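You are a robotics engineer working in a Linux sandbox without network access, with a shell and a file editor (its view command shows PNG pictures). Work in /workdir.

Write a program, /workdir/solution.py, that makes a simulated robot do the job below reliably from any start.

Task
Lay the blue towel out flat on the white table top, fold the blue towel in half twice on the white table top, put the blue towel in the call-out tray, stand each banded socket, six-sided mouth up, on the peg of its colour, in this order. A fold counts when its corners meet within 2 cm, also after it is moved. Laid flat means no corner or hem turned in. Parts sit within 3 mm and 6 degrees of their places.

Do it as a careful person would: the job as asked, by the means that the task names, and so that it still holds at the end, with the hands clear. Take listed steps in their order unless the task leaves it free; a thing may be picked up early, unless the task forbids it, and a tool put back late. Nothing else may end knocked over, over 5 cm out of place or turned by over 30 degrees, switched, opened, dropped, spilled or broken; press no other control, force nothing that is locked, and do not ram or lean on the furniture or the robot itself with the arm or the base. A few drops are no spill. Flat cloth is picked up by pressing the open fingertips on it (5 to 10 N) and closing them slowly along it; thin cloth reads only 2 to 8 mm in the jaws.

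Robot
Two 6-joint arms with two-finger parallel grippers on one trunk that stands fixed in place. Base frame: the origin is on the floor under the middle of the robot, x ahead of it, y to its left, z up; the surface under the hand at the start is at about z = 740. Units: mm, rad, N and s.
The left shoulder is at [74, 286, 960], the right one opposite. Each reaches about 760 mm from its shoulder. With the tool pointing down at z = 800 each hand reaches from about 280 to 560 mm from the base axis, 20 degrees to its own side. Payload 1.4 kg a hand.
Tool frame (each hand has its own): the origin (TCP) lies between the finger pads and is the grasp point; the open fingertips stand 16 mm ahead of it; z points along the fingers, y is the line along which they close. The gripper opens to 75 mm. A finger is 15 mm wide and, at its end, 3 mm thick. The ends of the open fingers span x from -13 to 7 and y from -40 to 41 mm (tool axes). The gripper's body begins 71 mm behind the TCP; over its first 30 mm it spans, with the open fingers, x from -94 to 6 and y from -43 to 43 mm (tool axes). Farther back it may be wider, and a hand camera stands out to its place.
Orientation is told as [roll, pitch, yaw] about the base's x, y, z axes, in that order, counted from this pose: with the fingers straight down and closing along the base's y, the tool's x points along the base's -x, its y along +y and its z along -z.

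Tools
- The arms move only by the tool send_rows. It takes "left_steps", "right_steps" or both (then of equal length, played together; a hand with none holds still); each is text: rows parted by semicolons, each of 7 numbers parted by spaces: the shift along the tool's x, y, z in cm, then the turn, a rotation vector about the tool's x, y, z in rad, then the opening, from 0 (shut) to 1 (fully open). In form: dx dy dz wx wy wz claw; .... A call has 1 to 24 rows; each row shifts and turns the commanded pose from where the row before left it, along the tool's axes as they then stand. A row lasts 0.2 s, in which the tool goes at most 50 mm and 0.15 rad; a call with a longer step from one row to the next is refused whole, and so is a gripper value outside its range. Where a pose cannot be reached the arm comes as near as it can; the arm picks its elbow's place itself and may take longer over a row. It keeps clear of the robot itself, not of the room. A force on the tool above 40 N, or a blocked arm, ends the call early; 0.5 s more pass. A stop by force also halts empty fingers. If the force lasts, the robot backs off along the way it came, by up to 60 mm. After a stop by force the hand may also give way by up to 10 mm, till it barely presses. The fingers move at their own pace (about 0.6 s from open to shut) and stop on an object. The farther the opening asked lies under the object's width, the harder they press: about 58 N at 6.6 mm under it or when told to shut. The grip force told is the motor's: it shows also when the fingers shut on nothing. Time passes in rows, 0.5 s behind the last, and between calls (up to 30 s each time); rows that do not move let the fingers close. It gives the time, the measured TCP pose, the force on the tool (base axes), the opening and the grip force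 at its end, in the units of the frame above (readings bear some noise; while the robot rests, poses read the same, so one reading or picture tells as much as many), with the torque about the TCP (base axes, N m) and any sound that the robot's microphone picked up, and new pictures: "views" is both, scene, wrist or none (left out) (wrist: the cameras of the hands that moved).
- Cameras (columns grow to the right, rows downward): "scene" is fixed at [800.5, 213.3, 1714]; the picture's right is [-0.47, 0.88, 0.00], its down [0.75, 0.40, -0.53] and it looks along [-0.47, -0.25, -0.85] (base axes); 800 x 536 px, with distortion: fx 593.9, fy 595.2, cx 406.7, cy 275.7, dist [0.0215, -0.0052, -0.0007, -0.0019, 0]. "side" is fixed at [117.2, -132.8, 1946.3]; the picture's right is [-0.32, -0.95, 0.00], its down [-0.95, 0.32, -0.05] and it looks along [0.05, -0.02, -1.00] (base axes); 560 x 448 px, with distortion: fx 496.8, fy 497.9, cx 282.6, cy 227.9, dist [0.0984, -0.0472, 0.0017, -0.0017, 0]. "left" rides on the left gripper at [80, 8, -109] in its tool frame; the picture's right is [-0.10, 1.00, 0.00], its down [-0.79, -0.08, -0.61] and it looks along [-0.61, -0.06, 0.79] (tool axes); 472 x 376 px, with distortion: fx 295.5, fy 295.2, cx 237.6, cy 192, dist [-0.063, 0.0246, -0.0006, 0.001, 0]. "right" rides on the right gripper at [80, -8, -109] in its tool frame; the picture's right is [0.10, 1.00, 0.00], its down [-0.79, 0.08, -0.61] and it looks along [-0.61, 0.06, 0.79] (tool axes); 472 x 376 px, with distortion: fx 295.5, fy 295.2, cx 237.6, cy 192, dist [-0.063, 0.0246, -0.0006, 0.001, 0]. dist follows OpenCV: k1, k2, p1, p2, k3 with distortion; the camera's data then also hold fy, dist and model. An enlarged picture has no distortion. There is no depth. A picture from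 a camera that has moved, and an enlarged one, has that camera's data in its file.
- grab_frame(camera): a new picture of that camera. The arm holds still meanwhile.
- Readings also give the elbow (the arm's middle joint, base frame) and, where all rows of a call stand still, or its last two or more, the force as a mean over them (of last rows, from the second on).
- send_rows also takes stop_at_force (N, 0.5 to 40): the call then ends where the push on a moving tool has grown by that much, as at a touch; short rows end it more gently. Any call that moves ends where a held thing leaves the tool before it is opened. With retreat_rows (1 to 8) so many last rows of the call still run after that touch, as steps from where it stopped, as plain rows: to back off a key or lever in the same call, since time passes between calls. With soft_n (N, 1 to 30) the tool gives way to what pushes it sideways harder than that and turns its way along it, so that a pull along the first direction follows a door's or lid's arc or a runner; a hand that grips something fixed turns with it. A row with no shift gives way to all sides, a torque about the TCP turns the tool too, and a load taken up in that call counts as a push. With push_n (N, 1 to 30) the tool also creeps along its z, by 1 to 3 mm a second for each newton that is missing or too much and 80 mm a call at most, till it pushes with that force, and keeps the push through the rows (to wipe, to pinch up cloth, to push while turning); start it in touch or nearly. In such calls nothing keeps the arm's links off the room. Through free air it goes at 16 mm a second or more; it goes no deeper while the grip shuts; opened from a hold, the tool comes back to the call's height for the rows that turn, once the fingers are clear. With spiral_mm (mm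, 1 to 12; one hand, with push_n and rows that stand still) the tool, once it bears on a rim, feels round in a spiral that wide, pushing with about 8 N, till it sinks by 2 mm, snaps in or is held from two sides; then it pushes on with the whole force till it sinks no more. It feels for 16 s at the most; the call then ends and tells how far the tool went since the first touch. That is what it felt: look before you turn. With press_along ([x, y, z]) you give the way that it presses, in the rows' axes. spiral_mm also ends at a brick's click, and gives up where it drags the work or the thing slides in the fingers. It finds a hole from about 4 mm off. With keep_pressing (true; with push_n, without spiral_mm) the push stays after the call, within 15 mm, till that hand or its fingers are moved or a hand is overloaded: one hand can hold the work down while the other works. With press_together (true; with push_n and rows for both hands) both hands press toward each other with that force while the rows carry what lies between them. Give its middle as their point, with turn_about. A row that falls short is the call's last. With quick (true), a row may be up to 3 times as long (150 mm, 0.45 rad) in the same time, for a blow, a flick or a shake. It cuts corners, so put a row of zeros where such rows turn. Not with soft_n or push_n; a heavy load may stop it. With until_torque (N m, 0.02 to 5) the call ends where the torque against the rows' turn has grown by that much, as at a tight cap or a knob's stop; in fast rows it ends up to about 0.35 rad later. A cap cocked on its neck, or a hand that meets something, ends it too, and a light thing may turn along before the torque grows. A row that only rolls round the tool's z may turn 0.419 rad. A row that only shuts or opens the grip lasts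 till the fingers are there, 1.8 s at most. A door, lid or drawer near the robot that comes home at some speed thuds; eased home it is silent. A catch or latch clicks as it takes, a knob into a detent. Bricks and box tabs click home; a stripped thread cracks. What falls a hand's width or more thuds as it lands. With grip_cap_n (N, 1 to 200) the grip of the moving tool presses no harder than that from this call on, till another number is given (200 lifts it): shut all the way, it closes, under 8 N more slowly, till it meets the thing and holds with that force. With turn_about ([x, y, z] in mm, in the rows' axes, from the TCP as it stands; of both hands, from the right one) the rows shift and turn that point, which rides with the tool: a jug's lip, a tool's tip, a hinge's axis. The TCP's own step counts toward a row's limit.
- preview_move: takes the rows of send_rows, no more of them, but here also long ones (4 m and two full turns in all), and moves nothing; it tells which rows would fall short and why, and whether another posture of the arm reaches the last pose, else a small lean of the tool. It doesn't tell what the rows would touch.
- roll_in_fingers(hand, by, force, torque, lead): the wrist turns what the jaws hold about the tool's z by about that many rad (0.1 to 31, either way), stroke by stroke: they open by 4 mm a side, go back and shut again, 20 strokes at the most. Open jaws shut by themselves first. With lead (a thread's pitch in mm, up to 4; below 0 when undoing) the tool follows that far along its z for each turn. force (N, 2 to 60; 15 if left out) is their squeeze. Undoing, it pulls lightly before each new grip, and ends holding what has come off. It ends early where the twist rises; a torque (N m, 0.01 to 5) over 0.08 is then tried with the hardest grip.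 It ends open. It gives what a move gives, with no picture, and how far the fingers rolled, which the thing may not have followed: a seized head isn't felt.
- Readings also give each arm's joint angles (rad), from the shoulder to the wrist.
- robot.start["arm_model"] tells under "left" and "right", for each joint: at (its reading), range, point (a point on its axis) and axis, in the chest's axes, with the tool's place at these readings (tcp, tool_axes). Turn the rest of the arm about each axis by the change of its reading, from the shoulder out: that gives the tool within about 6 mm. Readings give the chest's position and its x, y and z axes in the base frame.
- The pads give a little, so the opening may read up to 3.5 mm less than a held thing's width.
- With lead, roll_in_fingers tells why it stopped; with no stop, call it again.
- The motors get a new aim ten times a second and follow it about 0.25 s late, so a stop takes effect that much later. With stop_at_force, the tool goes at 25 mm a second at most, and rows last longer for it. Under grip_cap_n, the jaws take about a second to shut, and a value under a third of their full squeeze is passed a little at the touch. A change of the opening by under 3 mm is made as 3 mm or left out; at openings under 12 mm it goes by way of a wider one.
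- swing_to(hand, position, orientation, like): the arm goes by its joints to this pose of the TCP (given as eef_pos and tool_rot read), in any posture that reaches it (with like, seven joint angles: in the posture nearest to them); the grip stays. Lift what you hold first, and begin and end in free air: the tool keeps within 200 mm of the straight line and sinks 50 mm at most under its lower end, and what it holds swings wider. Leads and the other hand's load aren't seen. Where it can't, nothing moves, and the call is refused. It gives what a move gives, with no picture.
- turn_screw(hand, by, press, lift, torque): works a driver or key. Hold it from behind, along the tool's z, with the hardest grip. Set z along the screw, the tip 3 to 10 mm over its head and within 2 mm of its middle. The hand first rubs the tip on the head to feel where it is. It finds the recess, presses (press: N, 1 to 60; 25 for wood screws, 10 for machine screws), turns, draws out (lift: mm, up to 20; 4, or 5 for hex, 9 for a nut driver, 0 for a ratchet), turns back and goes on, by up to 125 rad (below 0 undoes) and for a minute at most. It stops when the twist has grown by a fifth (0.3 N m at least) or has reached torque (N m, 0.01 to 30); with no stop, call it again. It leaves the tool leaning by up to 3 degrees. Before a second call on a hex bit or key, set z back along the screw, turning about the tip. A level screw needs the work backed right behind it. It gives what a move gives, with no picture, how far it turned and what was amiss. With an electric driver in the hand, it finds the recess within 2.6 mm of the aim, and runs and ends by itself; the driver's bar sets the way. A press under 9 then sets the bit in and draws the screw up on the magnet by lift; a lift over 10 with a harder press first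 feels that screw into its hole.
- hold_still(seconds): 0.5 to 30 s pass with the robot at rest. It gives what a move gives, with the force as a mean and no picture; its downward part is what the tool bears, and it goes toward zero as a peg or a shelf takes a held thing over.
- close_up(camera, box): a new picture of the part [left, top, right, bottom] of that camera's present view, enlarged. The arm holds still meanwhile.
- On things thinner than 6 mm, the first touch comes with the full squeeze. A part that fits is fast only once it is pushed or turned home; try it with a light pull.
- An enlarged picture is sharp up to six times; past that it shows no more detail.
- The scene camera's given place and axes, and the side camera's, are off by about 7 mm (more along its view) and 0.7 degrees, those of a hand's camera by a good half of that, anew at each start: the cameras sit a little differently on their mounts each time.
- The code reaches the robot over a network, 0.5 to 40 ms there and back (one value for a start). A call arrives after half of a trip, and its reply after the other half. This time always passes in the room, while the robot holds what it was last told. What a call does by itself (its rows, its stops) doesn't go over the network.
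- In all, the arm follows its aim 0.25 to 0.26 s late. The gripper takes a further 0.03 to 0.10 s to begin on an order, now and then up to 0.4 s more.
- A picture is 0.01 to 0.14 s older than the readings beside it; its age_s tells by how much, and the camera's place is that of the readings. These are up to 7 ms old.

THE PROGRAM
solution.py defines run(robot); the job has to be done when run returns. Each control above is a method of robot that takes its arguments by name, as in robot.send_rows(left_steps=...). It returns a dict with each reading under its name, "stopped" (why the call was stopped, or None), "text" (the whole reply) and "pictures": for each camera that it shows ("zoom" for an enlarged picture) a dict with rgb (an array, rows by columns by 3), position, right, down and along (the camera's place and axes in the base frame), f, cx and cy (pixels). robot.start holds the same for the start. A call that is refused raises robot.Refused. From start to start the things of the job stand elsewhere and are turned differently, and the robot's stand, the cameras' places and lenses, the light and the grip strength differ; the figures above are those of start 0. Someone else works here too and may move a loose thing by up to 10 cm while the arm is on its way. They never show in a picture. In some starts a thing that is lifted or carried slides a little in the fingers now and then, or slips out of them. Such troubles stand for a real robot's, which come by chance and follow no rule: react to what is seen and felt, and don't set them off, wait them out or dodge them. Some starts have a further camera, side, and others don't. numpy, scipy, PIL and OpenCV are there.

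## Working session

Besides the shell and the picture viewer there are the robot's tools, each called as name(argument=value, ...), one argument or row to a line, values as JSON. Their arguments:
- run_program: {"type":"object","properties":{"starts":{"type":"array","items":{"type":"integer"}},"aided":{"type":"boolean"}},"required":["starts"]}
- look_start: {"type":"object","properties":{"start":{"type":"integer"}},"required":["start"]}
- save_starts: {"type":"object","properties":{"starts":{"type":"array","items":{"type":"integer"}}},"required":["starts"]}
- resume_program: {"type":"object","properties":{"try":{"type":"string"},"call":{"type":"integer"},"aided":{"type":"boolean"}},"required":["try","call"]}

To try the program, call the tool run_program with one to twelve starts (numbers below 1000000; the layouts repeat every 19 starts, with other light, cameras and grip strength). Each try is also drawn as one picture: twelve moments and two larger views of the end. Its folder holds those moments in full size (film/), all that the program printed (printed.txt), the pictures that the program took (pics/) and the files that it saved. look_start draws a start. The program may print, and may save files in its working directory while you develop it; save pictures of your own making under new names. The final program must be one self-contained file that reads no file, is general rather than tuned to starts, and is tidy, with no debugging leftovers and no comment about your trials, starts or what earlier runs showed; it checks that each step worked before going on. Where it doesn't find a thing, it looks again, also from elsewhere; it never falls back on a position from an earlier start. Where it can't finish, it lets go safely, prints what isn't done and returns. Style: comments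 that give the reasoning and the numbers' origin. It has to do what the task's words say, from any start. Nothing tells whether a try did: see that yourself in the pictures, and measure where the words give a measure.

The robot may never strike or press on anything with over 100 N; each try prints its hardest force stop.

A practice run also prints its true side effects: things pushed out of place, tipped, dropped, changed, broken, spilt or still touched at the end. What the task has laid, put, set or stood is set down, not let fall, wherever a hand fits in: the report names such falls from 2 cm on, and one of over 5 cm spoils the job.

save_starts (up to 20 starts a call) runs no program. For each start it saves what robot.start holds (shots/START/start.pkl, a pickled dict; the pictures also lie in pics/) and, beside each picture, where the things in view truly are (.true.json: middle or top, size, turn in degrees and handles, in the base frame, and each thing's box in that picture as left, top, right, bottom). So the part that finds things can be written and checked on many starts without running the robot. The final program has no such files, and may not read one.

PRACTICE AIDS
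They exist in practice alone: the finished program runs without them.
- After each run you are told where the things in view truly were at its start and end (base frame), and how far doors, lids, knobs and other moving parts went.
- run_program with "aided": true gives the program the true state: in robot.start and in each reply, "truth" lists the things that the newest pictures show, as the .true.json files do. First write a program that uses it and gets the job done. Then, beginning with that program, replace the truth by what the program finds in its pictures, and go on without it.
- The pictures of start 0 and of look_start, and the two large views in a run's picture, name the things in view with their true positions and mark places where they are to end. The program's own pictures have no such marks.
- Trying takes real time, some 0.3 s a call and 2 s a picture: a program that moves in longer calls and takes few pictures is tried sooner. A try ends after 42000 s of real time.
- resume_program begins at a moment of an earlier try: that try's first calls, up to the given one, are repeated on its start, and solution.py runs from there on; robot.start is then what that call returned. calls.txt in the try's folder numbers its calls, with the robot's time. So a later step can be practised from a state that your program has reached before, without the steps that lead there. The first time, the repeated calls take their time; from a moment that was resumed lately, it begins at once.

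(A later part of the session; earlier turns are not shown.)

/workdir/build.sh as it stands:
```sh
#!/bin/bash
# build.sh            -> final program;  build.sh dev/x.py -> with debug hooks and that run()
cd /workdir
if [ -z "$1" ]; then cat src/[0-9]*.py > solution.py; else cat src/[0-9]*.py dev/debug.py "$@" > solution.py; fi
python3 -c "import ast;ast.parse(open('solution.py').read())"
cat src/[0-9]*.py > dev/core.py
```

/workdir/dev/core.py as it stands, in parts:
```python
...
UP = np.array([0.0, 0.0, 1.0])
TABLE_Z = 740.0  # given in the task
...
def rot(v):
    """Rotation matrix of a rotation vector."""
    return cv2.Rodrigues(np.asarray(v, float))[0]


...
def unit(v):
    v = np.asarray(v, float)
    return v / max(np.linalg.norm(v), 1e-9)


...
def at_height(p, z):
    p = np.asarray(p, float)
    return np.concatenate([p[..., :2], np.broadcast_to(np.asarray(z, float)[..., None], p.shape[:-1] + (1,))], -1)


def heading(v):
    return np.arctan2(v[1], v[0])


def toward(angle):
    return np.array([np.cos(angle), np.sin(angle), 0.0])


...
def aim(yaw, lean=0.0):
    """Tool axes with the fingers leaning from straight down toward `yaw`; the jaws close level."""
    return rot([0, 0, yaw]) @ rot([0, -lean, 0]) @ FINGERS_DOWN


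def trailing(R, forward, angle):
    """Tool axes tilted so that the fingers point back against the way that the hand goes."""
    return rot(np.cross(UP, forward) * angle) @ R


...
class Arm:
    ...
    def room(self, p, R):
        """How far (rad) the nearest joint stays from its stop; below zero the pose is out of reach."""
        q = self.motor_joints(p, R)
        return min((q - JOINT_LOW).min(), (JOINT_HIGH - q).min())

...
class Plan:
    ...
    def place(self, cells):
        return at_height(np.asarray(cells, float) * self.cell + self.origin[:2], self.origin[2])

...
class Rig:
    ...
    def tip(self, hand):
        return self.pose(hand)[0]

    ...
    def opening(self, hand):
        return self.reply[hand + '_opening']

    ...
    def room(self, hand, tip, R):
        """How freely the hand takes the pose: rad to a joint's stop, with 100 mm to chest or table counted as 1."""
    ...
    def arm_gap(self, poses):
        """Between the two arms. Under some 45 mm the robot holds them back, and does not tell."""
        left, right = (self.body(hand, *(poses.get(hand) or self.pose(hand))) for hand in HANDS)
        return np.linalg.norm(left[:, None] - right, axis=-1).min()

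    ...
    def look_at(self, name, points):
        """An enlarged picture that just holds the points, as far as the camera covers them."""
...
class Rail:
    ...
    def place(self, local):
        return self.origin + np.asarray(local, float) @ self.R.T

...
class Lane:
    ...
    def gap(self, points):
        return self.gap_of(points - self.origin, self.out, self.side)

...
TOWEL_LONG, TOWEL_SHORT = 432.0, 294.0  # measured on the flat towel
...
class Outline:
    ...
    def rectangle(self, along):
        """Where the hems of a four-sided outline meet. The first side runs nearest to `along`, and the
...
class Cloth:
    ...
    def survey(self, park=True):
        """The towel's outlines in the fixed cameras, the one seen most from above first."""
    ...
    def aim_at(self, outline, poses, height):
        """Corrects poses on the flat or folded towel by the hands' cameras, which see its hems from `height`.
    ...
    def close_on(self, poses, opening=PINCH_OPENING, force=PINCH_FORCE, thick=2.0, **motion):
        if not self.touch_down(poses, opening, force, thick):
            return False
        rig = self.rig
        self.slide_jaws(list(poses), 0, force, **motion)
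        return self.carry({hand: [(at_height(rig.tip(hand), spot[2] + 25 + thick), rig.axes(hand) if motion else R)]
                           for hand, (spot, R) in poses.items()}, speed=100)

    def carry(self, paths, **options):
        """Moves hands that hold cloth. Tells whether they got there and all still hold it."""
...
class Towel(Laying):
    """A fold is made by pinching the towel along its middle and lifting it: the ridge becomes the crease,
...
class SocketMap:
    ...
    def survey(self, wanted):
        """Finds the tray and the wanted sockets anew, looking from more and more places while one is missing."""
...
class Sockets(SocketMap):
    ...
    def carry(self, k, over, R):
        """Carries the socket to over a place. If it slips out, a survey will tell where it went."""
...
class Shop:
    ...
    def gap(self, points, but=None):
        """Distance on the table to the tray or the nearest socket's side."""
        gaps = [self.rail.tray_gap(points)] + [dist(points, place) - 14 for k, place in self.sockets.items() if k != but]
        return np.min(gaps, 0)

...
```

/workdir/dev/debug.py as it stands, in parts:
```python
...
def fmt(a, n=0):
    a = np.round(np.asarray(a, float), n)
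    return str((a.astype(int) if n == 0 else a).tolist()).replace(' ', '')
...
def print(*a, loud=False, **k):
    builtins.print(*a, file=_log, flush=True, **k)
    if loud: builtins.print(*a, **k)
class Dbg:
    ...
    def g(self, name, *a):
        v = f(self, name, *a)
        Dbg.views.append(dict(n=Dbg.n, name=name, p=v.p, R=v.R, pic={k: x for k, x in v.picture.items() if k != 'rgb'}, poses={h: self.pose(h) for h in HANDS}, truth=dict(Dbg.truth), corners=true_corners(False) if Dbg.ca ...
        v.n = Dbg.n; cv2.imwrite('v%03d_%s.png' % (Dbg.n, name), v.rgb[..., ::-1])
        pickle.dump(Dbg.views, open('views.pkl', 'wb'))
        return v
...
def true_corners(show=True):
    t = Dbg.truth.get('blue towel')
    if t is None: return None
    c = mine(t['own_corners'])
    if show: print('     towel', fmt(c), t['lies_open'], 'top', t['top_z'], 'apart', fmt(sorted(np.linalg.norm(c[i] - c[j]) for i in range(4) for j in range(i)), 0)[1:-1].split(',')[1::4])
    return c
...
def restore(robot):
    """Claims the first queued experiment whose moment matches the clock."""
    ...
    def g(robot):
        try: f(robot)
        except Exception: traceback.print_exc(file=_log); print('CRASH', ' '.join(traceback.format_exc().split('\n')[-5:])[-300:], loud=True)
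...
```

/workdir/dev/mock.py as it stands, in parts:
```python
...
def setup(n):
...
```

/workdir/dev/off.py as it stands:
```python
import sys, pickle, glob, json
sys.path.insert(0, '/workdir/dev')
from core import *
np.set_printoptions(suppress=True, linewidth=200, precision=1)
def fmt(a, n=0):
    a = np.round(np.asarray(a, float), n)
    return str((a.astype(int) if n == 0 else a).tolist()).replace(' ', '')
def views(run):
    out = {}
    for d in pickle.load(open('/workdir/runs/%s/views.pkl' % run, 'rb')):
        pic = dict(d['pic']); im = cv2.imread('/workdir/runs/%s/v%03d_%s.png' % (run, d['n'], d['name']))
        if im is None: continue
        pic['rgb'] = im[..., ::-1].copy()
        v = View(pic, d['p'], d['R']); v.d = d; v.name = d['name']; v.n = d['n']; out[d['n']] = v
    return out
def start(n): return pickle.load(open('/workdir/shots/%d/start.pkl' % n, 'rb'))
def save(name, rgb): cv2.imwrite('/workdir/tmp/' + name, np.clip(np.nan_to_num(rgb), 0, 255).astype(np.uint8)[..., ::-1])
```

```bash
cd /workdir && cat dev/debug.py dev/p39.py dev/q.py
```

```text
# ---- dev only ----
import time, pickle
np.set_printoptions(suppress=True, linewidth=200)
def fmt(a, n=0):
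    a = np.round(np.asarray(a, float), n)
    return str((a.astype(int) if n == 0 else a).tolist()).replace(' ', '')
import builtins
_log = open('log.txt', 'w') if __name__ != 'offline' else None
def print(*a, loud=False, **k):
    builtins.print(*a, file=_log, flush=True, **k)
    if loud: builtins.print(*a, **k)
class Dbg:
    cal = None
    truth = {}; n = 0; verbose = True; views = []; t0 = time.time(); rig = None
_call = Rig.call
def _dcall(self, control, **a):
    t = time.time(); r = _call(self, control, **a); Dbg.n += 1; Dbg.rig = self
    for th in r.get('truth') or []:
        Dbg.truth[th['name'] + ('_bay' if th['name'] == 'call-out tray' and 'top' in th else '')] = th
    if control == 'send_rows' and (Dbg.verbose or r['stopped']):
        hs = [h for h in HANDS if h + '_steps' in a]
        print('  #%d t%.0f' % (Dbg.n, r['clock']), 'r%d' % (a[hs[0] + '_steps'].count(';') + 1), ' | '.join('%s %s F%s o%.1f g%.0f' % (h[0], fmt(self.tip(h)), fmt(r[h + '_force']), r[h + '_opening'], r[h + '_gripper_force']) for h in hs), (r['stopped'] or '')[:110])
    return r
Rig.call = _dcall
def _keep(f):
    def g(self, name, *a):
        v = f(self, name, *a)
        Dbg.views.append(dict(n=Dbg.n, name=name, p=v.p, R=v.R, pic={k: x for k, x in v.picture.items() if k != 'rgb'}, poses={h: self.pose(h) for h in HANDS}, truth=dict(Dbg.truth), corners=true_corners(False) if Dbg.cal and Dbg.cal.rail and 'call-out tray_bay' in Dbg.truth else None, opening={h: self.opening(h) for h in HANDS}))
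        v.n = Dbg.n; cv2.imwrite('v%03d_%s.png' % (Dbg.n, name), v.rgb[..., ::-1])
        pickle.dump(Dbg.views, open('views.pkl', 'wb'))
        return v
    return g
Rig.look = _keep(Rig.look); Rig.look_at = _keep(Rig.look_at)
def true_corners(show=True):
    t = Dbg.truth.get('blue towel')
    if t is None: return None
    c = mine(t['own_corners'])
    if show: print('     towel', fmt(c), t['lies_open'], 'top', t['top_z'], 'apart', fmt(sorted(np.linalg.norm(c[i] - c[j]) for i in range(4) for j in range(i)), 0)[1:-1].split(',')[1::4])
    return c
def mine(p):
    T = Dbg.truth['call-out tray_bay']; Q = rot([0, 0, np.radians(T['yaw'] + 90)])
    return Dbg.cal.rail.place((np.asarray(p, float) - T['top']) @ Q + BAY_CENTRE)
_ci = Calibration.__init__
def _dci(self, rig):
    _ci(self, rig); Dbg.cal = self
    for th in rig.robot.start.get('truth') or []:
        Dbg.truth[th['name'] + ('_bay' if th['name'] == 'call-out tray' and 'top' in th else '')] = th
Calibration.__init__ = _dci
def save_state(rig, cal, **more):
    pickle.dump(dict(arms={h: (a.error, a.mount) for h, a in rig.arms.items()}, fixed={n: (v.picture, v.p, v.R) for n, v in rig.fixed.items()},
        lenses={n: v.picture for n, v in rig.lenses.items()}, rail=(*cal.rail.origin[:2], cal.rail.yaw), truth=Dbg.truth, **more), open('state.pkl', 'wb'))
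def load_state(robot, path, n=0):
    s = pickle.load(open(path, 'rb'))
    rig = Rig.__new__(Rig); rig.robot = robot; rig.reply = robot.start; rig.arms = {}; rig.at_rest = False
    for h in HANDS:
        a = Arm.__new__(Arm); a.hand = h; a.error, a.mount = s['arms'][h]; rig.arms[h] = a
    rig.fixed = {n: View(*v) for n, v in s['fixed'].items()}; rig.lenses = {n: View(p) for n, p in s['lenses'].items()}
    if 'left_opening' in robot.start:
        rig.jaws = {h: 0.0 if robot.start[h + '_gripper_force'] > 3 else min(75.0, robot.start[h + '_opening']) for h in HANDS}
    Dbg.truth.update(s.get('truth', {})); cal = Calibration(rig); cal.rail = Rail(*s['rail']); Dbg.n = n; Dbg.rig = rig
    pickle.dump(s, open('state.pkl', 'wb'))
    return rig, cal, s
def restore(robot):
    """Claims the first queued experiment whose moment matches the clock."""
    import glob, os
    for f in sorted(glob.glob('/workdir/tmp/queue/*.pkl')):
        q = pickle.load(open(f, 'rb'))
        t = float(open('/workdir/runs/%s/calls.txt' % q['run']).read().split('\n')[q['call'] - 1].split()[1])
        if abs(t - robot.start['clock']) < 0.11:
            try: os.rename(f, f + '.done')
            except OSError: continue
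            break
    else: raise SystemExit('nothing queued')
    rig, cal, s = load_state(robot, '/workdir/runs/%s/state.pkl' % q['run'], q['call'])
    shop = Shop.__new__(Shop); shop.rig, shop.rail = rig, cal.rail; rig.ground = shop.ground
    shop.edge = TableEdge.__new__(TableEdge); vars(shop.edge).update(s['edge'])
    shop.lane = Lane.__new__(Lane); vars(shop.lane).update(s['lane']); shop.sockets = {COLOURS.index(k) if isinstance(k, str) else k: p for k, p in s['sockets'].items()}; shop.bay_filling = 0.0
    print('EXP', q, loud=True); Q.update(q)
    return rig, shop, q
def true_sockets(): return {COLOURS.index(k.split()[0]): mine(t['centre']) for k, t in Dbg.truth.items() if 'socket' in k}
def check_sockets(s):
    if not Dbg.truth: return
    T = true_sockets()
    print('   err', ' '.join('%s %s t%d' % (COLOURS[k][:3], fmt(s.places[k] - T[k]) if k in s.places else 'MISSING', Dbg.truth[COLOURS[k] + ' banded socket']['tilt']) for k in T if k not in s.places or np.linalg.norm(s.places[k] - T[k]) > 5 or Dbg.truth[COLOURS[k] + ' banded socket']['tilt'] > 5))
def check_one(k, centre):
    if Dbg.truth: print('   true', fmt(true_sockets()[k] - centre, 1), 't%d' % Dbg.truth[COLOURS[k] + ' banded socket']['tilt'], '#%d' % Dbg.n)
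def check_held(k, move):
    if Dbg.truth: print('   would end off by', fmt(true_sockets()[k] + move - Dbg.cal.rail.place(PEGS[k]) - 15 * UP, 1))
_sv = Cloth.survey
def _dsv(self, **k):
    o = _sv(self, **k); print('survey at', Dbg.n, len(o)); true_corners(); return o
Cloth.survey = _dsv
Q = {}
def snap(t, what):
    rig = t.rig; c = np.mean([rig.tip(h) for h in HANDS if t.holds(h)] or [t.middle], 0)
    rig.look_at('scene', [at_height(c, z) + (x, y, 0) for x in (-200, 200) for y in (-260, 260) for z in (740, 850)]); print('SNAP', what, Dbg.n, end=''); true_corners()
def guarded(f):
    import traceback
    def g(robot):
        try: f(robot)
        except Exception: traceback.print_exc(file=_log); print('CRASH', ' '.join(traceback.format_exc().split('\n')[-5:])[-300:], loud=True)
    return g
def metrics(what, t):
    c = true_corners(False)
    if c is None: return print('RES %-6s' % what, 't%.0f #%d' % (t.rig.reply['clock'], Dbg.n), loud=True)
    D = np.linalg.norm(c[:, None] - c, axis=-1)
    print('RES %-6s' % what, 't%.0f #%d' % (t.rig.reply['clock'], Dbg.n), 'open', Dbg.truth['blue towel']['lies_open'], 'd01 %.0f d23 %.0f d03 %.0f d12 %.0f d02 %.0f d13 %.0f' % (D[0, 1], D[2, 3], D[0, 3], D[1, 2], D[0, 2], D[1, 3]), loud=True)
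    return D
def fold_data(t, state):
    metrics('state%d' % state, t); rig = t.rig
    if state >= 2 and Dbg.truth:
        for name in rig.fixed: rig.look_at(name, [t.middle + (x, y, 0) for x in (-150, 150) for y in (-150, 150)])
        c = true_corners(False)
        if np.ptp(c, axis=0).max() < 60:
            c = c.mean(0); hand = min(HANDS, key=lambda h: dist(c, SHOULDER[h])); yaw = heading(c - SHOULDER[hand])
            rig.move({hand: rig.way_to(hand, *rig.within_reach(hand, c + 90 * UP + 20 * toward(yaw), aim(yaw, 0.3)))}, speed=240, rest=1)
            rig.look_at(hand, c + 60 * BOX); rig.park()
        print('fold data till', Dbg.n)
# classic fold 2: scoop under the crease next to the left hem, roll it over to the right end
def rel(t, what, A, origin):
    t.rig.look_at('scene', [origin + np.array([s, o, z]) @ A for s in (-400, 60) for o in (-200, 40) for z in (0, 150)])
    c = true_corners(False); D = np.linalg.norm(c[:, None] - c, axis=-1)
    print('SNAP', what, Dbg.n, 'max %.0f' % D.max(), fmt((c - origin) @ A.T), 'hand', fmt(A @ (t.rig.tip('right') - origin)), 'o%.1f' % t.rig.opening('right'), loud=True)
@guarded
def run(robot):
    rig, shop, q = restore(robot); g = q.get
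    t = Towel(shop); t.middle = shop.lane.place(100, TOWEL_LONG / 2)
    outline = t.survey()[0]; box = outline.rectangle(shop.lane.side)
    fwd = unit(box[1] + box[2] - box[0] - box[3]); out = np.cross(UP, fwd); A = np.array([fwd, out, UP])
    O, deep, aside = g('o', 75.0), g('deep', 62.0), g('aside', 28.0)
    origin = at_height(box[2], TABLE_Z)
    print('box', fmt((box - origin) @ A.T), loud=True)
    def bar(lean, roll): return aim(heading(out), lean) @ rot([0, 0, roll])
    spot = box[0] + aside * fwd + (deep - O / 2) * out
    tilt = lambda o: g('t', 3.0) / max(o, 11.5)
    grip = t.aim_at(outline, {'right': (spot, bar(tilt(O), -np.pi / 2))}, 120)
    shift = at_height(grip['right'][0] - spot, 0)
    t.close_on(grip, O, g('f', 7.0), 4.0, motion=lambda a, b: np.r_[g('k', 0.5) * (a - b) * out, (tilt(b) - tilt(a)) * np.cross(out, UP)])
    rel(t, 'scooped', A, origin)
    a, b = at_height(box[0] + aside * fwd + deep * out + shift, TABLE_Z), at_height(box[1] - aside * fwd + deep * out + shift, TABLE_Z)
    def land(k, o, z, lean=1.15): return [('over%d' % k, [(0.85, o * .8, z + 25, lean, 1.1), (0.98, o, z, lean, 1.57)]), ('down%d' % k, [(1.0, o * .55, z * .5, lean, 1.57), (1.0, 0, 12, min(lean, 1.15), 1.57)])]
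    ways = [('apex', [(0.03, 0, 50, .7, -1.35), (0.17, 10, 115, .8, -.85), (0.5, 35, 170, 1.0, 0)])]
    for k, p in enumerate(g('lands', [(80, 115)])): ways += land(k, *p)
    for name, way in ways:
        poses = []
        for s, o, z, lean, roll in way:
            tip = a + s * (b - a) + o * out + z * UP
            lean = next(l for l in np.arange(lean, -0.1, -0.05) if rig.room('right', tip, bar(l, roll)) > 0.04)
            poses.append((tip, bar(lean, roll))); print('lean %.2f' % lean)
        t.carry({'right': poses}, speed=g('v', 100), rest=2); rel(t, name, A, origin)
    R = rig.axes('right')
    rig.jaws['right'] = 20.0
    rig.shift('right', 8 * R[:, 1] * np.sign(R[2, 1]), rest=2)
    rig.shift('right', np.array(g('draw', (50, -10, 3))) @ A, speed=SLOW); rig.shift('right', 60 * UP); rig.park()
    rel(t, 'end', A, origin)
"""q.py RUN CALL "k=v,..." ... : queue experiments"""
import sys, pickle, time
for i, a in enumerate(sys.argv[3:] or ['']):
    pickle.dump(dict(run=sys.argv[1], call=int(sys.argv[2]), **eval('dict(%s)' % a)), open('/workdir/tmp/queue/%.3f_%d.pkl' % (time.time(), i), 'wb'))
```

```bash
cd /workdir && cat dev/t51.py dev/mock.py | head -90; cat src/80_job.py; ls runs | tail -8
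```

```text
from mock import *
def bar(hd, lean, roll): return aim(hd, lean) @ rot([0, 0, roll])
for n, Ly in ((0, -200), (7, -220), (5, -280), (2, 0)):
  robot, rig, shop = setup(n); shop.sockets = {}
  for axis in (-90, -75, -60):
    back = toward(np.radians(axis)); out = np.cross(UP, back); row = []
    for Lx in (250, 290, 330):
        L = np.array([Lx, Ly, 740.]); R = L + 22 * back + 24 * out + 14 * UP; P = L + 25 * back + 127 * out + 10 * UP
        best = (-1,)
        rs = [(lr, bar(heading(out), lr, -1.57)) for lr in np.arange(0, 1.15, .1)]; rs = [r for r in rs if rig.room('right', R, r[1]) > .04]
        for mis in (0, -15, -30, -45, -60):
            for ll in (0.6, 0.8, 1.0):
                A = bar(heading(back) + np.radians(mis), ll, 1.57)
                if rig.room('left', P, A) < .04: continue
                for lr, B in rs[-1:]:
                    best = max(best, (round(rig.arm_gap({'left': (P, A), 'right': (R, B)})), mis, ll, round(lr, 1)))
        row.append('%d:%s' % (Lx, fmt(best, 1)))
    print(n, axis, ' '.join(row))
print(fmt(bar(-1.57, .9, 1.57)[:, 0], 2))
"""Kinematic mock: exercises the towel's code paths and checks reach, for any saved start."""
from off import *
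import core, time, builtins
LOG = []
core.fmt = fmt; core.Q = {}
for n in ('check_sockets', 'check_one', 'check_held', 'snap', 'true_corners', 'fold_data'): setattr(core, n, lambda *a: None)
core.print = lambda *a, **k: LOG.append(' '.join(map(str, a)))
class Refused(Exception): pass
class Robot:
    Refused = Refused
    def __init__(s, n): s.start = start(n); s.r = {k: v for k, v in s.start.items() if k != 'pictures'}; s.r['stopped'] = None; s.notes = []
    def hold_still(s, seconds): s.r['clock'] += seconds + .8; return dict(s.r)
    def send_rows(s, **a):
        paths = {}
        for h in HANDS:
            if h + '_steps' not in a: continue
            p, R = s.rig.arms[h].read(s.r); rows = np.array([[float(v) for v in r.split()] for r in a[h + '_steps'].split(';')])
            assert np.linalg.norm(rows[:, :3], axis=1).max() <= 5 and np.linalg.norm(rows[:, 3:6], axis=1).max() <= .15 and len(rows) <= 24
            paths[h] = []
            for r in rows: p = p + R @ r[:3] * 10; R = R @ rot(r[3:6]); paths[h].append((p + R @ FINGER_END, R))
            if 'push_n' in a and abs((R @ a['press_along'])[2]) > .9: p = p + UP * (TABLE_Z + 2 - (p + R @ FINGER_END)[2])
            s.r[h + '_eef_pos'] = p; s.r[h + '_tool_rot'] = Rotation.from_matrix(R @ FINGERS_DOWN).as_euler('xyz'); s.r[h + '_opening'] = max(rows[-1, 6] * 75, 3)
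        for i in range(len(rows)):
            gap = s.rig.arm_gap({h: paths[h][i] for h in paths})
            room = min(s.rig.room(h, *paths[h][i]) for h in paths)
            if gap < 45 or room < 0.015:
                import traceback
                s.notes.append('%s gap %.0f room %.2f %s' % ([f.name + ':' + f.line[:38] for f in traceback.extract_stack() if f.name not in ('send_rows', 'call', 'send', 'move', 'carry', 'go', 'shift')][-1], gap, room, ''.join(h[0] + fmt(paths[h][i][0]) for h in paths if s.rig.room(h, *paths[h][i]) == room))); break
        s.r['clock'] += .2 * len(rows) + .7
        return dict(s.r)
def things(n): return {t['name'] + ('_bay' if 'top' in t and 'tray' in t['name'] else ''): t for f in glob.glob('/workdir/shots/%d/pics/*.true.json' % n) for t in json.load(open(f))['things']}
def setup(n):
    robot = Robot(n); rig = robot.rig = Rig(robot); T = things(n); bay = T['call-out tray_bay']; yaw = np.radians(bay['yaw'] + 90)
    shop = Shop.__new__(Shop); shop.rig = rig; shop.rail = Rail(*(np.array(bay['top']) - rot([0, 0, yaw]) @ BAY_CENTRE)[:2], yaw); rig.ground = shop.ground; shop.bay_filling = 0
    top = T['white table top']; shop.edge = TableEdge.__new__(TableEdge); shop.edge.inward = toward(np.radians(top['yaw'] - 90)); shop.edge.inward *= np.sign(shop.edge.inward[0])
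    shop.edge.point = np.array(top['top']) - 335 * shop.edge.inward
    shop.sockets = {COLOURS.index(k.split()[0]): np.array(t['centre']) for k, t in T.items() if 'socket' in k}
    shop.follow_tray = lambda: None; rig.poly = None; rig.T = T
    def look(name, points=None):
        rig.steady(name); v = rig.outlook(name); im = np.full(v.rgb.shape, 200, np.uint8); poly = rig.poly
        ring = np.vstack([np.linspace(a, b, 30) for a, b in zip(poly, np.roll(poly, -1, 0))])
        if name in HANDS: ring = ring[(ring - v.p) @ v.R[:, 2] > 20]
        if len(ring) > 3: cv2.fillPoly(im, [np.int32(np.clip(v.pixels(ring), -3000, 3000) * 16)], (50, 80, 190), cv2.LINE_AA, 4)
        return View(dict(v.picture, rgb=im), v.p, v.R)
    rig.look = rig.look_at = look
    return robot, rig, shop
def rect(o, a, b): return at_height(np.array([o, o + a, o + a + b, o + b]), CLOTH_Z)
if __name__ == '__main__':
  for n in map(int, sys.argv[1:]):
    t0 = time.time(); robot, rig, shop = setup(n); out = []
    c = np.array(rig.T['blue towel']['corners']); rig.poly = at_height(cv2.boxPoints(cv2.minAreaRect(np.float32(c[:, :2]))), CLOTH_Z); first = rig.poly
    class S:
        survey = lambda s, w: None
        def clear(s, test):
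            s.k = [k for k, p in shop.sockets.items() if test(p, 0)]; m = Sockets(shop); m.sights = [type('F', (), dict(clutter=lambda s, p: np.zeros(len(p))))()]
            for k in shop.sockets: m.mouths[k] = UP
            for k in s.k:
                p = m.plan(k, lambda spot: not test(spot, 15)); out.append('%s%s' % (COLOURS[k][:3], '+%.0f' % dist(p[1][0], m.places[k]) if p else 'X'))
                if p: m.places[k] = p[1][0]
    rig.park(); clear_lane(shop, S()); lane = shop.lane; t1 = time.time()
    t = Towel(shop); out.append('plan %.0fs' % (time.time() - t1))
    core.lowest_point = lambda views, held, c: held - 490 * UP
    def step(name, f):
        c = rig.reply['clock']; r = f(); out.append('%s%s %.0f' % (name, '' if r is not None and r is not False else ' FAIL', rig.reply['clock'] - c)); return r
    step('any', lambda: t.take_any_corner(t.survey())) or (t.put_down(), setattr(rig, 'poly', rect(lane.place(50, 30), 350 * lane.side, 150 * lane.out)), step('any', lambda: t.take_any_corner(t.survey())))
    step('low', t.take_lowest_corner)
    t.stretch = lambda: 480 if len(out) < 99 and not hasattr(t, 'second') else 394
    def fhe(other, e):
        t.second = 1; h = rig.tip('left'); rig.poly = np.array([at_height(h, CLOTH_Z), lane.place(40, 500), lane.place(270, 360)]); return t.survey(park=False)[0], lane.place(270, 360)
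    t.free_hem_end = fhe
    step('hem', t.take_long_hem); step('out', lambda: t.lay_outward(394))


# ----------------------------------------------------------------------------------------------
# The job
# ----------------------------------------------------------------------------------------------

TIME_LIMIT = 3000.0


class Shop:
    """What is known of the workplace: the tray, the table's edge, the sockets and the towel's lane."""

    def __init__(self, rig, calibration):
        self.rig, self.rail = rig, calibration.rail
        self.edge = TableEdge(self.rail, [fitted for name, _, fitted, _ in calibration.sightings if name in HANDS]
                              + [self.rail.seen_from(view) for view in rig.fixed.values()])
        self.sockets = {}
        self.lane = None
        self.bay_filling = 0.0
        rig.ground = self.ground

    def gap(self, points, but=None):
        """Distance on the table to the tray or the nearest socket's side."""
        gaps = [self.rail.tray_gap(points)] + [dist(points, place) - 14 for k, place in self.sockets.items() if k != but]
        return np.min(gaps, 0)

    def ground(self, points):
        """Height of what stands near the points."""
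        heights = [np.where(self.rail.tray_gap(points) < 25, RAIL_Z + PEG_HEIGHT - 1, TABLE_Z)]
        heights += [np.where(dist(points, place) < 39, place[2] + HALF_LENGTH + 1, TABLE_Z) for place in self.sockets.values()]
        return np.max(heights, 0)

    def out_of_time(self):
        return self.rig.reply['clock'] > TIME_LIMIT

    def follow_tray(self):
        """Checks in the fixed cameras whether the tray has been moved, and notes its new place if so."""
        rail, fits = self.rail, []
        for name in self.rig.fixed:
            view = self.rig.look_at(name, rail.place([(x, y, 0) for x in (-140, 120) for y in (-260, 260)]))
            score, found = search_rail(view, rail.origin, 120, rail.yaw + np.radians(np.arange(-30, 31, 3)))
            fit, shift, turn = Sight(view, found.origin).fit_rail(found, found.origin, 200)
            print('tray', name, '%.2f %.2f' % (score, fit), fmt(found.origin + shift - rail.origin, 1), '%.3f' % (found.yaw + turn - rail.yaw))
            if score > 0.2 and fit > 0.2:
                fits.append((fit, Rail(*(found.origin + shift)[:2], found.yaw + turn)))
        if fits and all(dist(found.place(PEGS), rail.place(PEGS)).max() > 6 for _, found in fits):
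            self.rail = max(fits, key=lambda fit: fit[0])[1]

    def into_bay(self):
        """The bay's long axis, pointing away from the lane."""
        return self.rail.R[:, 1] * np.sign(self.rail.R[:, 1] @ (self.rail.origin - self.lane.place(0, TOWEL_LONG / 2)))

    def free_for_fingers(self, points):
        in_bay = (np.abs(self.rail.local(points) - BAY_CENTRE)[..., :2] < BAY_HALF - 15).all(-1)
        return in_bay | (self.gap(points) > 20) & (self.edge.depth(points) > 8) & (chest_gap(at_height(points, 800)) > 10)

    def is_open_table(self, points):
        """Within the lane's length and in front of the table's middle, clear of its edge and of the chest."""
        side = (points - self.lane.origin) @ self.lane.side
        return (side < TOWEL_DIAGONAL + 30) & (self.edge.depth(points) > 15) & (self.edge.depth(points) < 620) & (points[..., 0] > CHEST[1, 0] + 5)

    def bed(self, points):
        """Height of what a thing at the points rests on: the table, the rail, or the bay's floor and what is in it."""
        on_rail = self.rail.local(points)[..., 0] < BAY_CENTRE[0] - BAY_HALF[0]
        return np.where(self.rail.tray_gap(points) > 0, TABLE_Z, np.where(on_rail, RAIL_Z, TABLE_Z + 4 + self.bay_filling))


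def clear_lane(shop, sockets):
    """Chooses the towel's lane, and moves aside the sockets that the towel would sweep over."""
    sockets.survey(range(9))
    shop.lane = lane = Lane(shop.rail, shop.edge, shop.sockets.values())
    corners = [lane.place(out, side) for out in (0, lane.depth - 30) for side in (0, TOWEL_DIAGONAL)]
    corners.append(shop.rail.place(BAY_CENTRE) - BAY_HALF[1] * shop.into_bay())
    swept = cv2.convexHull(np.float32(np.vstack([Cloth(shop).survey()[0].rim, corners])[:, :2]))
    sockets.clear(lambda place, margin: -cv2.pointPolygonTest(swept, (float(place[0]), float(place[1])), True) < SOCKET_BERTH + margin)


def let_go_safely(rig):
    """Lowers whatever is still held till it rests, and takes the hands away."""
    for hand in HANDS:
        if rig.jaws[hand] == 0 and rig.opening(hand) > 0.7:
            rig.go(hand, at_height(rig.tip(hand), min(rig.tip(hand)[2], CARRY_Z + HALF_LENGTH)), speed=100)
            rig.set_jaws(hand, [0] * 20, push_n=2.0, press_along=(rig.axes(hand).T @ -UP).tolist())
            rig.set_jaws(hand, [PINCH_OPENING] * 3)
    rig.park()


def run(robot):
    rig = Rig(robot)
    undone = 'the towel is not folded in the tray, and the sockets are not on their pegs'
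    try:
        calibration = Calibration(rig)
        calibration.run()
        shop = Shop(rig, calibration)
        sockets = Sockets(shop)
        clear_lane(shop, sockets)
        Towel(shop).fold_into_tray()
        undone, shop.bay_filling = 'not all sockets are on their pegs', 10.0
        missing = sockets.stand_all()
        print('Not done: no socket stands on the peg for ' + ', '.join(missing) if missing else 'The job is done.')
    except (GiveUp, robot.Refused) as reason:
        print('Not done: %s (%s).' % (undone, reason))
    let_go_safely(rig)
080_start7
081_start10
082_start7
083_start10
084_start7
085_start10
086_start7
087_start10
```

```bash
cd /workdir/dev && cat > t52.py <<'E'
from mock import *
def face(hd, lean, roll): return aim(hd, lean) @ rot([0, 0, roll])
for n, Lys in ((0, (-140, -200)), (7, (-160, -220)), (5, (-230, -280)), (2, (100, 0, -100))):
  robot, rig, shop = setup(n); shop.sockets = {}
  for Ly in Lys:
   for axis in (-90, -70, -50):
    v = toward(np.radians(axis)); u = np.cross(UP, v); row = []
    for Lx in (250, 290, 330):
        L = np.array([Lx, Ly, 740.]); R = L + 28 * v + 24 * u + 22 * UP; P = L + 25 * v + 127 * u + 10 * UP
        if shop.gap(L + 147 * u) < 15: row.append('%d:tray' % Lx); continue
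        best = (-1,)
        for d in (0, 15, 30):
          rs = [(lr, face(heading(u) + np.radians(d), lr, -1.57)) for lr in np.arange(0.5, 1.35, .1)]; rs = [r for r in rs if rig.room('right', R, r[1]) > .04]
          for mis in (-15, -30):
            for ll in (0.6, 0.8, 1.0):
                A = face(heading(v) + np.radians(mis), ll, 1.57)
                if rig.room('left', P, A) < .04: continue
                for lr, B in rs[-1:]:
                    best = max(best, (round(rig.arm_gap({'left': (P, A), 'right': (R, B)})), d, mis, ll, round(lr, 1)))
        row.append('%d:%s' % (Lx, fmt(best, 1).replace('.0', '')))
    print(n, Ly, axis, ' '.join(row))
E
python3 t52.py
```

```text
0 -140 -90 250:[-1] 290:[-1] 330:[-1]
0 -140 -70 250:tray 290:tray 330:tray
0 -140 -50 250:tray 290:tray 330:tray
0 -200 -90 250:[-1] 290:[-1] 330:[-1]
0 -200 -70 250:[-1] 290:[-1] 330:[-1]
0 -200 -50 250:[-1] 290:[58,0,-30,0.8,0.6] 330:[68,0,-15,0.8,0.9]
7 -160 -90 250:[-1] 290:[-1] 330:[-1]
7 -160 -70 250:[-1] 290:[88,30,-15,1,0.7] 330:tray
7 -160 -50 250:[-1] 290:[76,0,-30,1,0.7] 330:tray
7 -220 -90 250:[-1] 290:[-1] 330:[-1]
7 -220 -70 250:[-1] 290:[69,15,-15,1,0.6] 330:[-1]
7 -220 -50 250:[-1] 290:[68,0,-30,1,0.6] 330:[83,0,-30,0.8,0.9]
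5 -230 -90 250:[-1] 290:[-1] 330:[-1]
5 -230 -70 250:[-1] 290:[69,15,-15,1,0.6] 330:tray
5 -230 -50 250:[-1] 290:[68,0,-30,1,0.6] 330:tray
5 -280 -90 250:[-1] 290:[-1] 330:[-1]
5 -280 -70 250:[-1] 290:[41,0,-15,1,0.5] 330:[60,0,-15,0.8,0.8]
5 -280 -50 250:[-1] 290:[-1] 330:[-1]
2 100 -90 250:[-1] 290:[-1] 330:[-1]
2 100 -70 250:[-1] 290:[-1] 330:[-1]
2 100 -50 250:[-1] 290:[-1] 330:[-1]
2 0 -90 250:[-1] 290:[-1] 330:[-1]
2 0 -70 250:[-1] 290:[-1] 330:[-1]
2 0 -50 250:[-1] 290:[108,30,-15,1,1] 330:[-1]
2 -100 -90 250:[-1] 290:[-1] 330:[-1]
2 -100 -70 250:[-1] 290:[-1] 330:[-1]
2 -100 -50 250:[-1] 290:[93,15,-15,1,0.9] 330:[100,15,-15,1,1]
```

```bash
cd /workdir
cat > dev/p40.py <<'E'
# right hand scoops the crease at the right end and presents the ear
def rel(t, what, A, origin, more=()):
    for name in ('scene',) + tuple(more):
        t.rig.look_at(name, [origin + np.array([s, o, z]) @ A for s in (0, 330) for o in (-40, 170) for z in (0, 200)])
    c = true_corners(False); tip = t.rig.tip('right')
    k = np.argsort(np.linalg.norm(c - tip, axis=1))[:2] if not hasattr(t, 'k') else t.k; t.k = k
    d = (c[k] - tip) @ A.T
    print('SNAP', what, Dbg.n, 'tip', fmt(A @ (tip - origin)), 'ear', fmt(d), 'hd', fmt(np.degrees(np.arctan2(-d[:, 0], d[:, 1]))), 'rest', fmt((np.delete(c, k, 0) - origin) @ A.T), 'o%.1f' % t.rig.opening('right'), loud=True)
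@guarded
def run(robot):
    rig, shop, q = restore(robot); g = q.get
    t = Towel(shop); t.middle = shop.lane.place(100, TOWEL_LONG / 2)
    outline = t.survey()[0]; box = outline.rectangle(shop.lane.side)
    v = unit(box[1] + box[2] - box[0] - box[3]); u = np.cross(UP, v); A = np.array([v, u, UP])
    O, deep, aside, d = g('o', 45.0), g('deep', 30.0), g('aside', 28.0), g('d', 0.3)
    origin = at_height(box[0], TABLE_Z)
    print('box', fmt((box - origin) @ A.T), fmt(origin), loud=True)
    spot = box[1] - aside * v + (deep - O / 2) * u
    tilt = lambda o: g('t', 3.0) / max(o, 11.5)
    grip = t.aim_at(outline, {'right': (spot, trailing(aim(heading(v), d), -u, tilt(O)))}, 120)
    t.close_on(grip, O, g('f', 7.0), 4.0, motion=lambda a, b: np.r_[g('k', 0.5) * (a - b) * u, (tilt(b) - tilt(a)) * np.cross(UP, -u)])
    rel(t, 'scooped', A, origin)
    def pose(s, o, z, tw, lean): return origin + s * v + o * u + z * UP, aim(heading(u) + np.radians(tw), lean)
    t.carry({'right': [pose(385, 24, 60, -65, .5), pose(320, 24, 120, -35, .7), pose(216, 30, 180, 0, .9)]}, speed=100, rest=2); rel(t, 'apex', A, origin)
    for p in g('poses'):
        P = pose(*p); print('room %.2f' % rig.room('right', *P))
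        t.carry({'right': [P]}, speed=100, rest=3); rel(t, fmt(p, 1), A, origin, ('side',))
E
./build.sh dev/p40.py && cd dev && rm -f ../tmp/queue/* && python3 q.py 065_start7 175 "poses=[(216,30,180,45,.9),(216,30,180,85,.9),(216,30,180,85,1.3),(170,30,150,85,1.3),(170,30,150,105,1.0)]"
```

```text
(no output)
```

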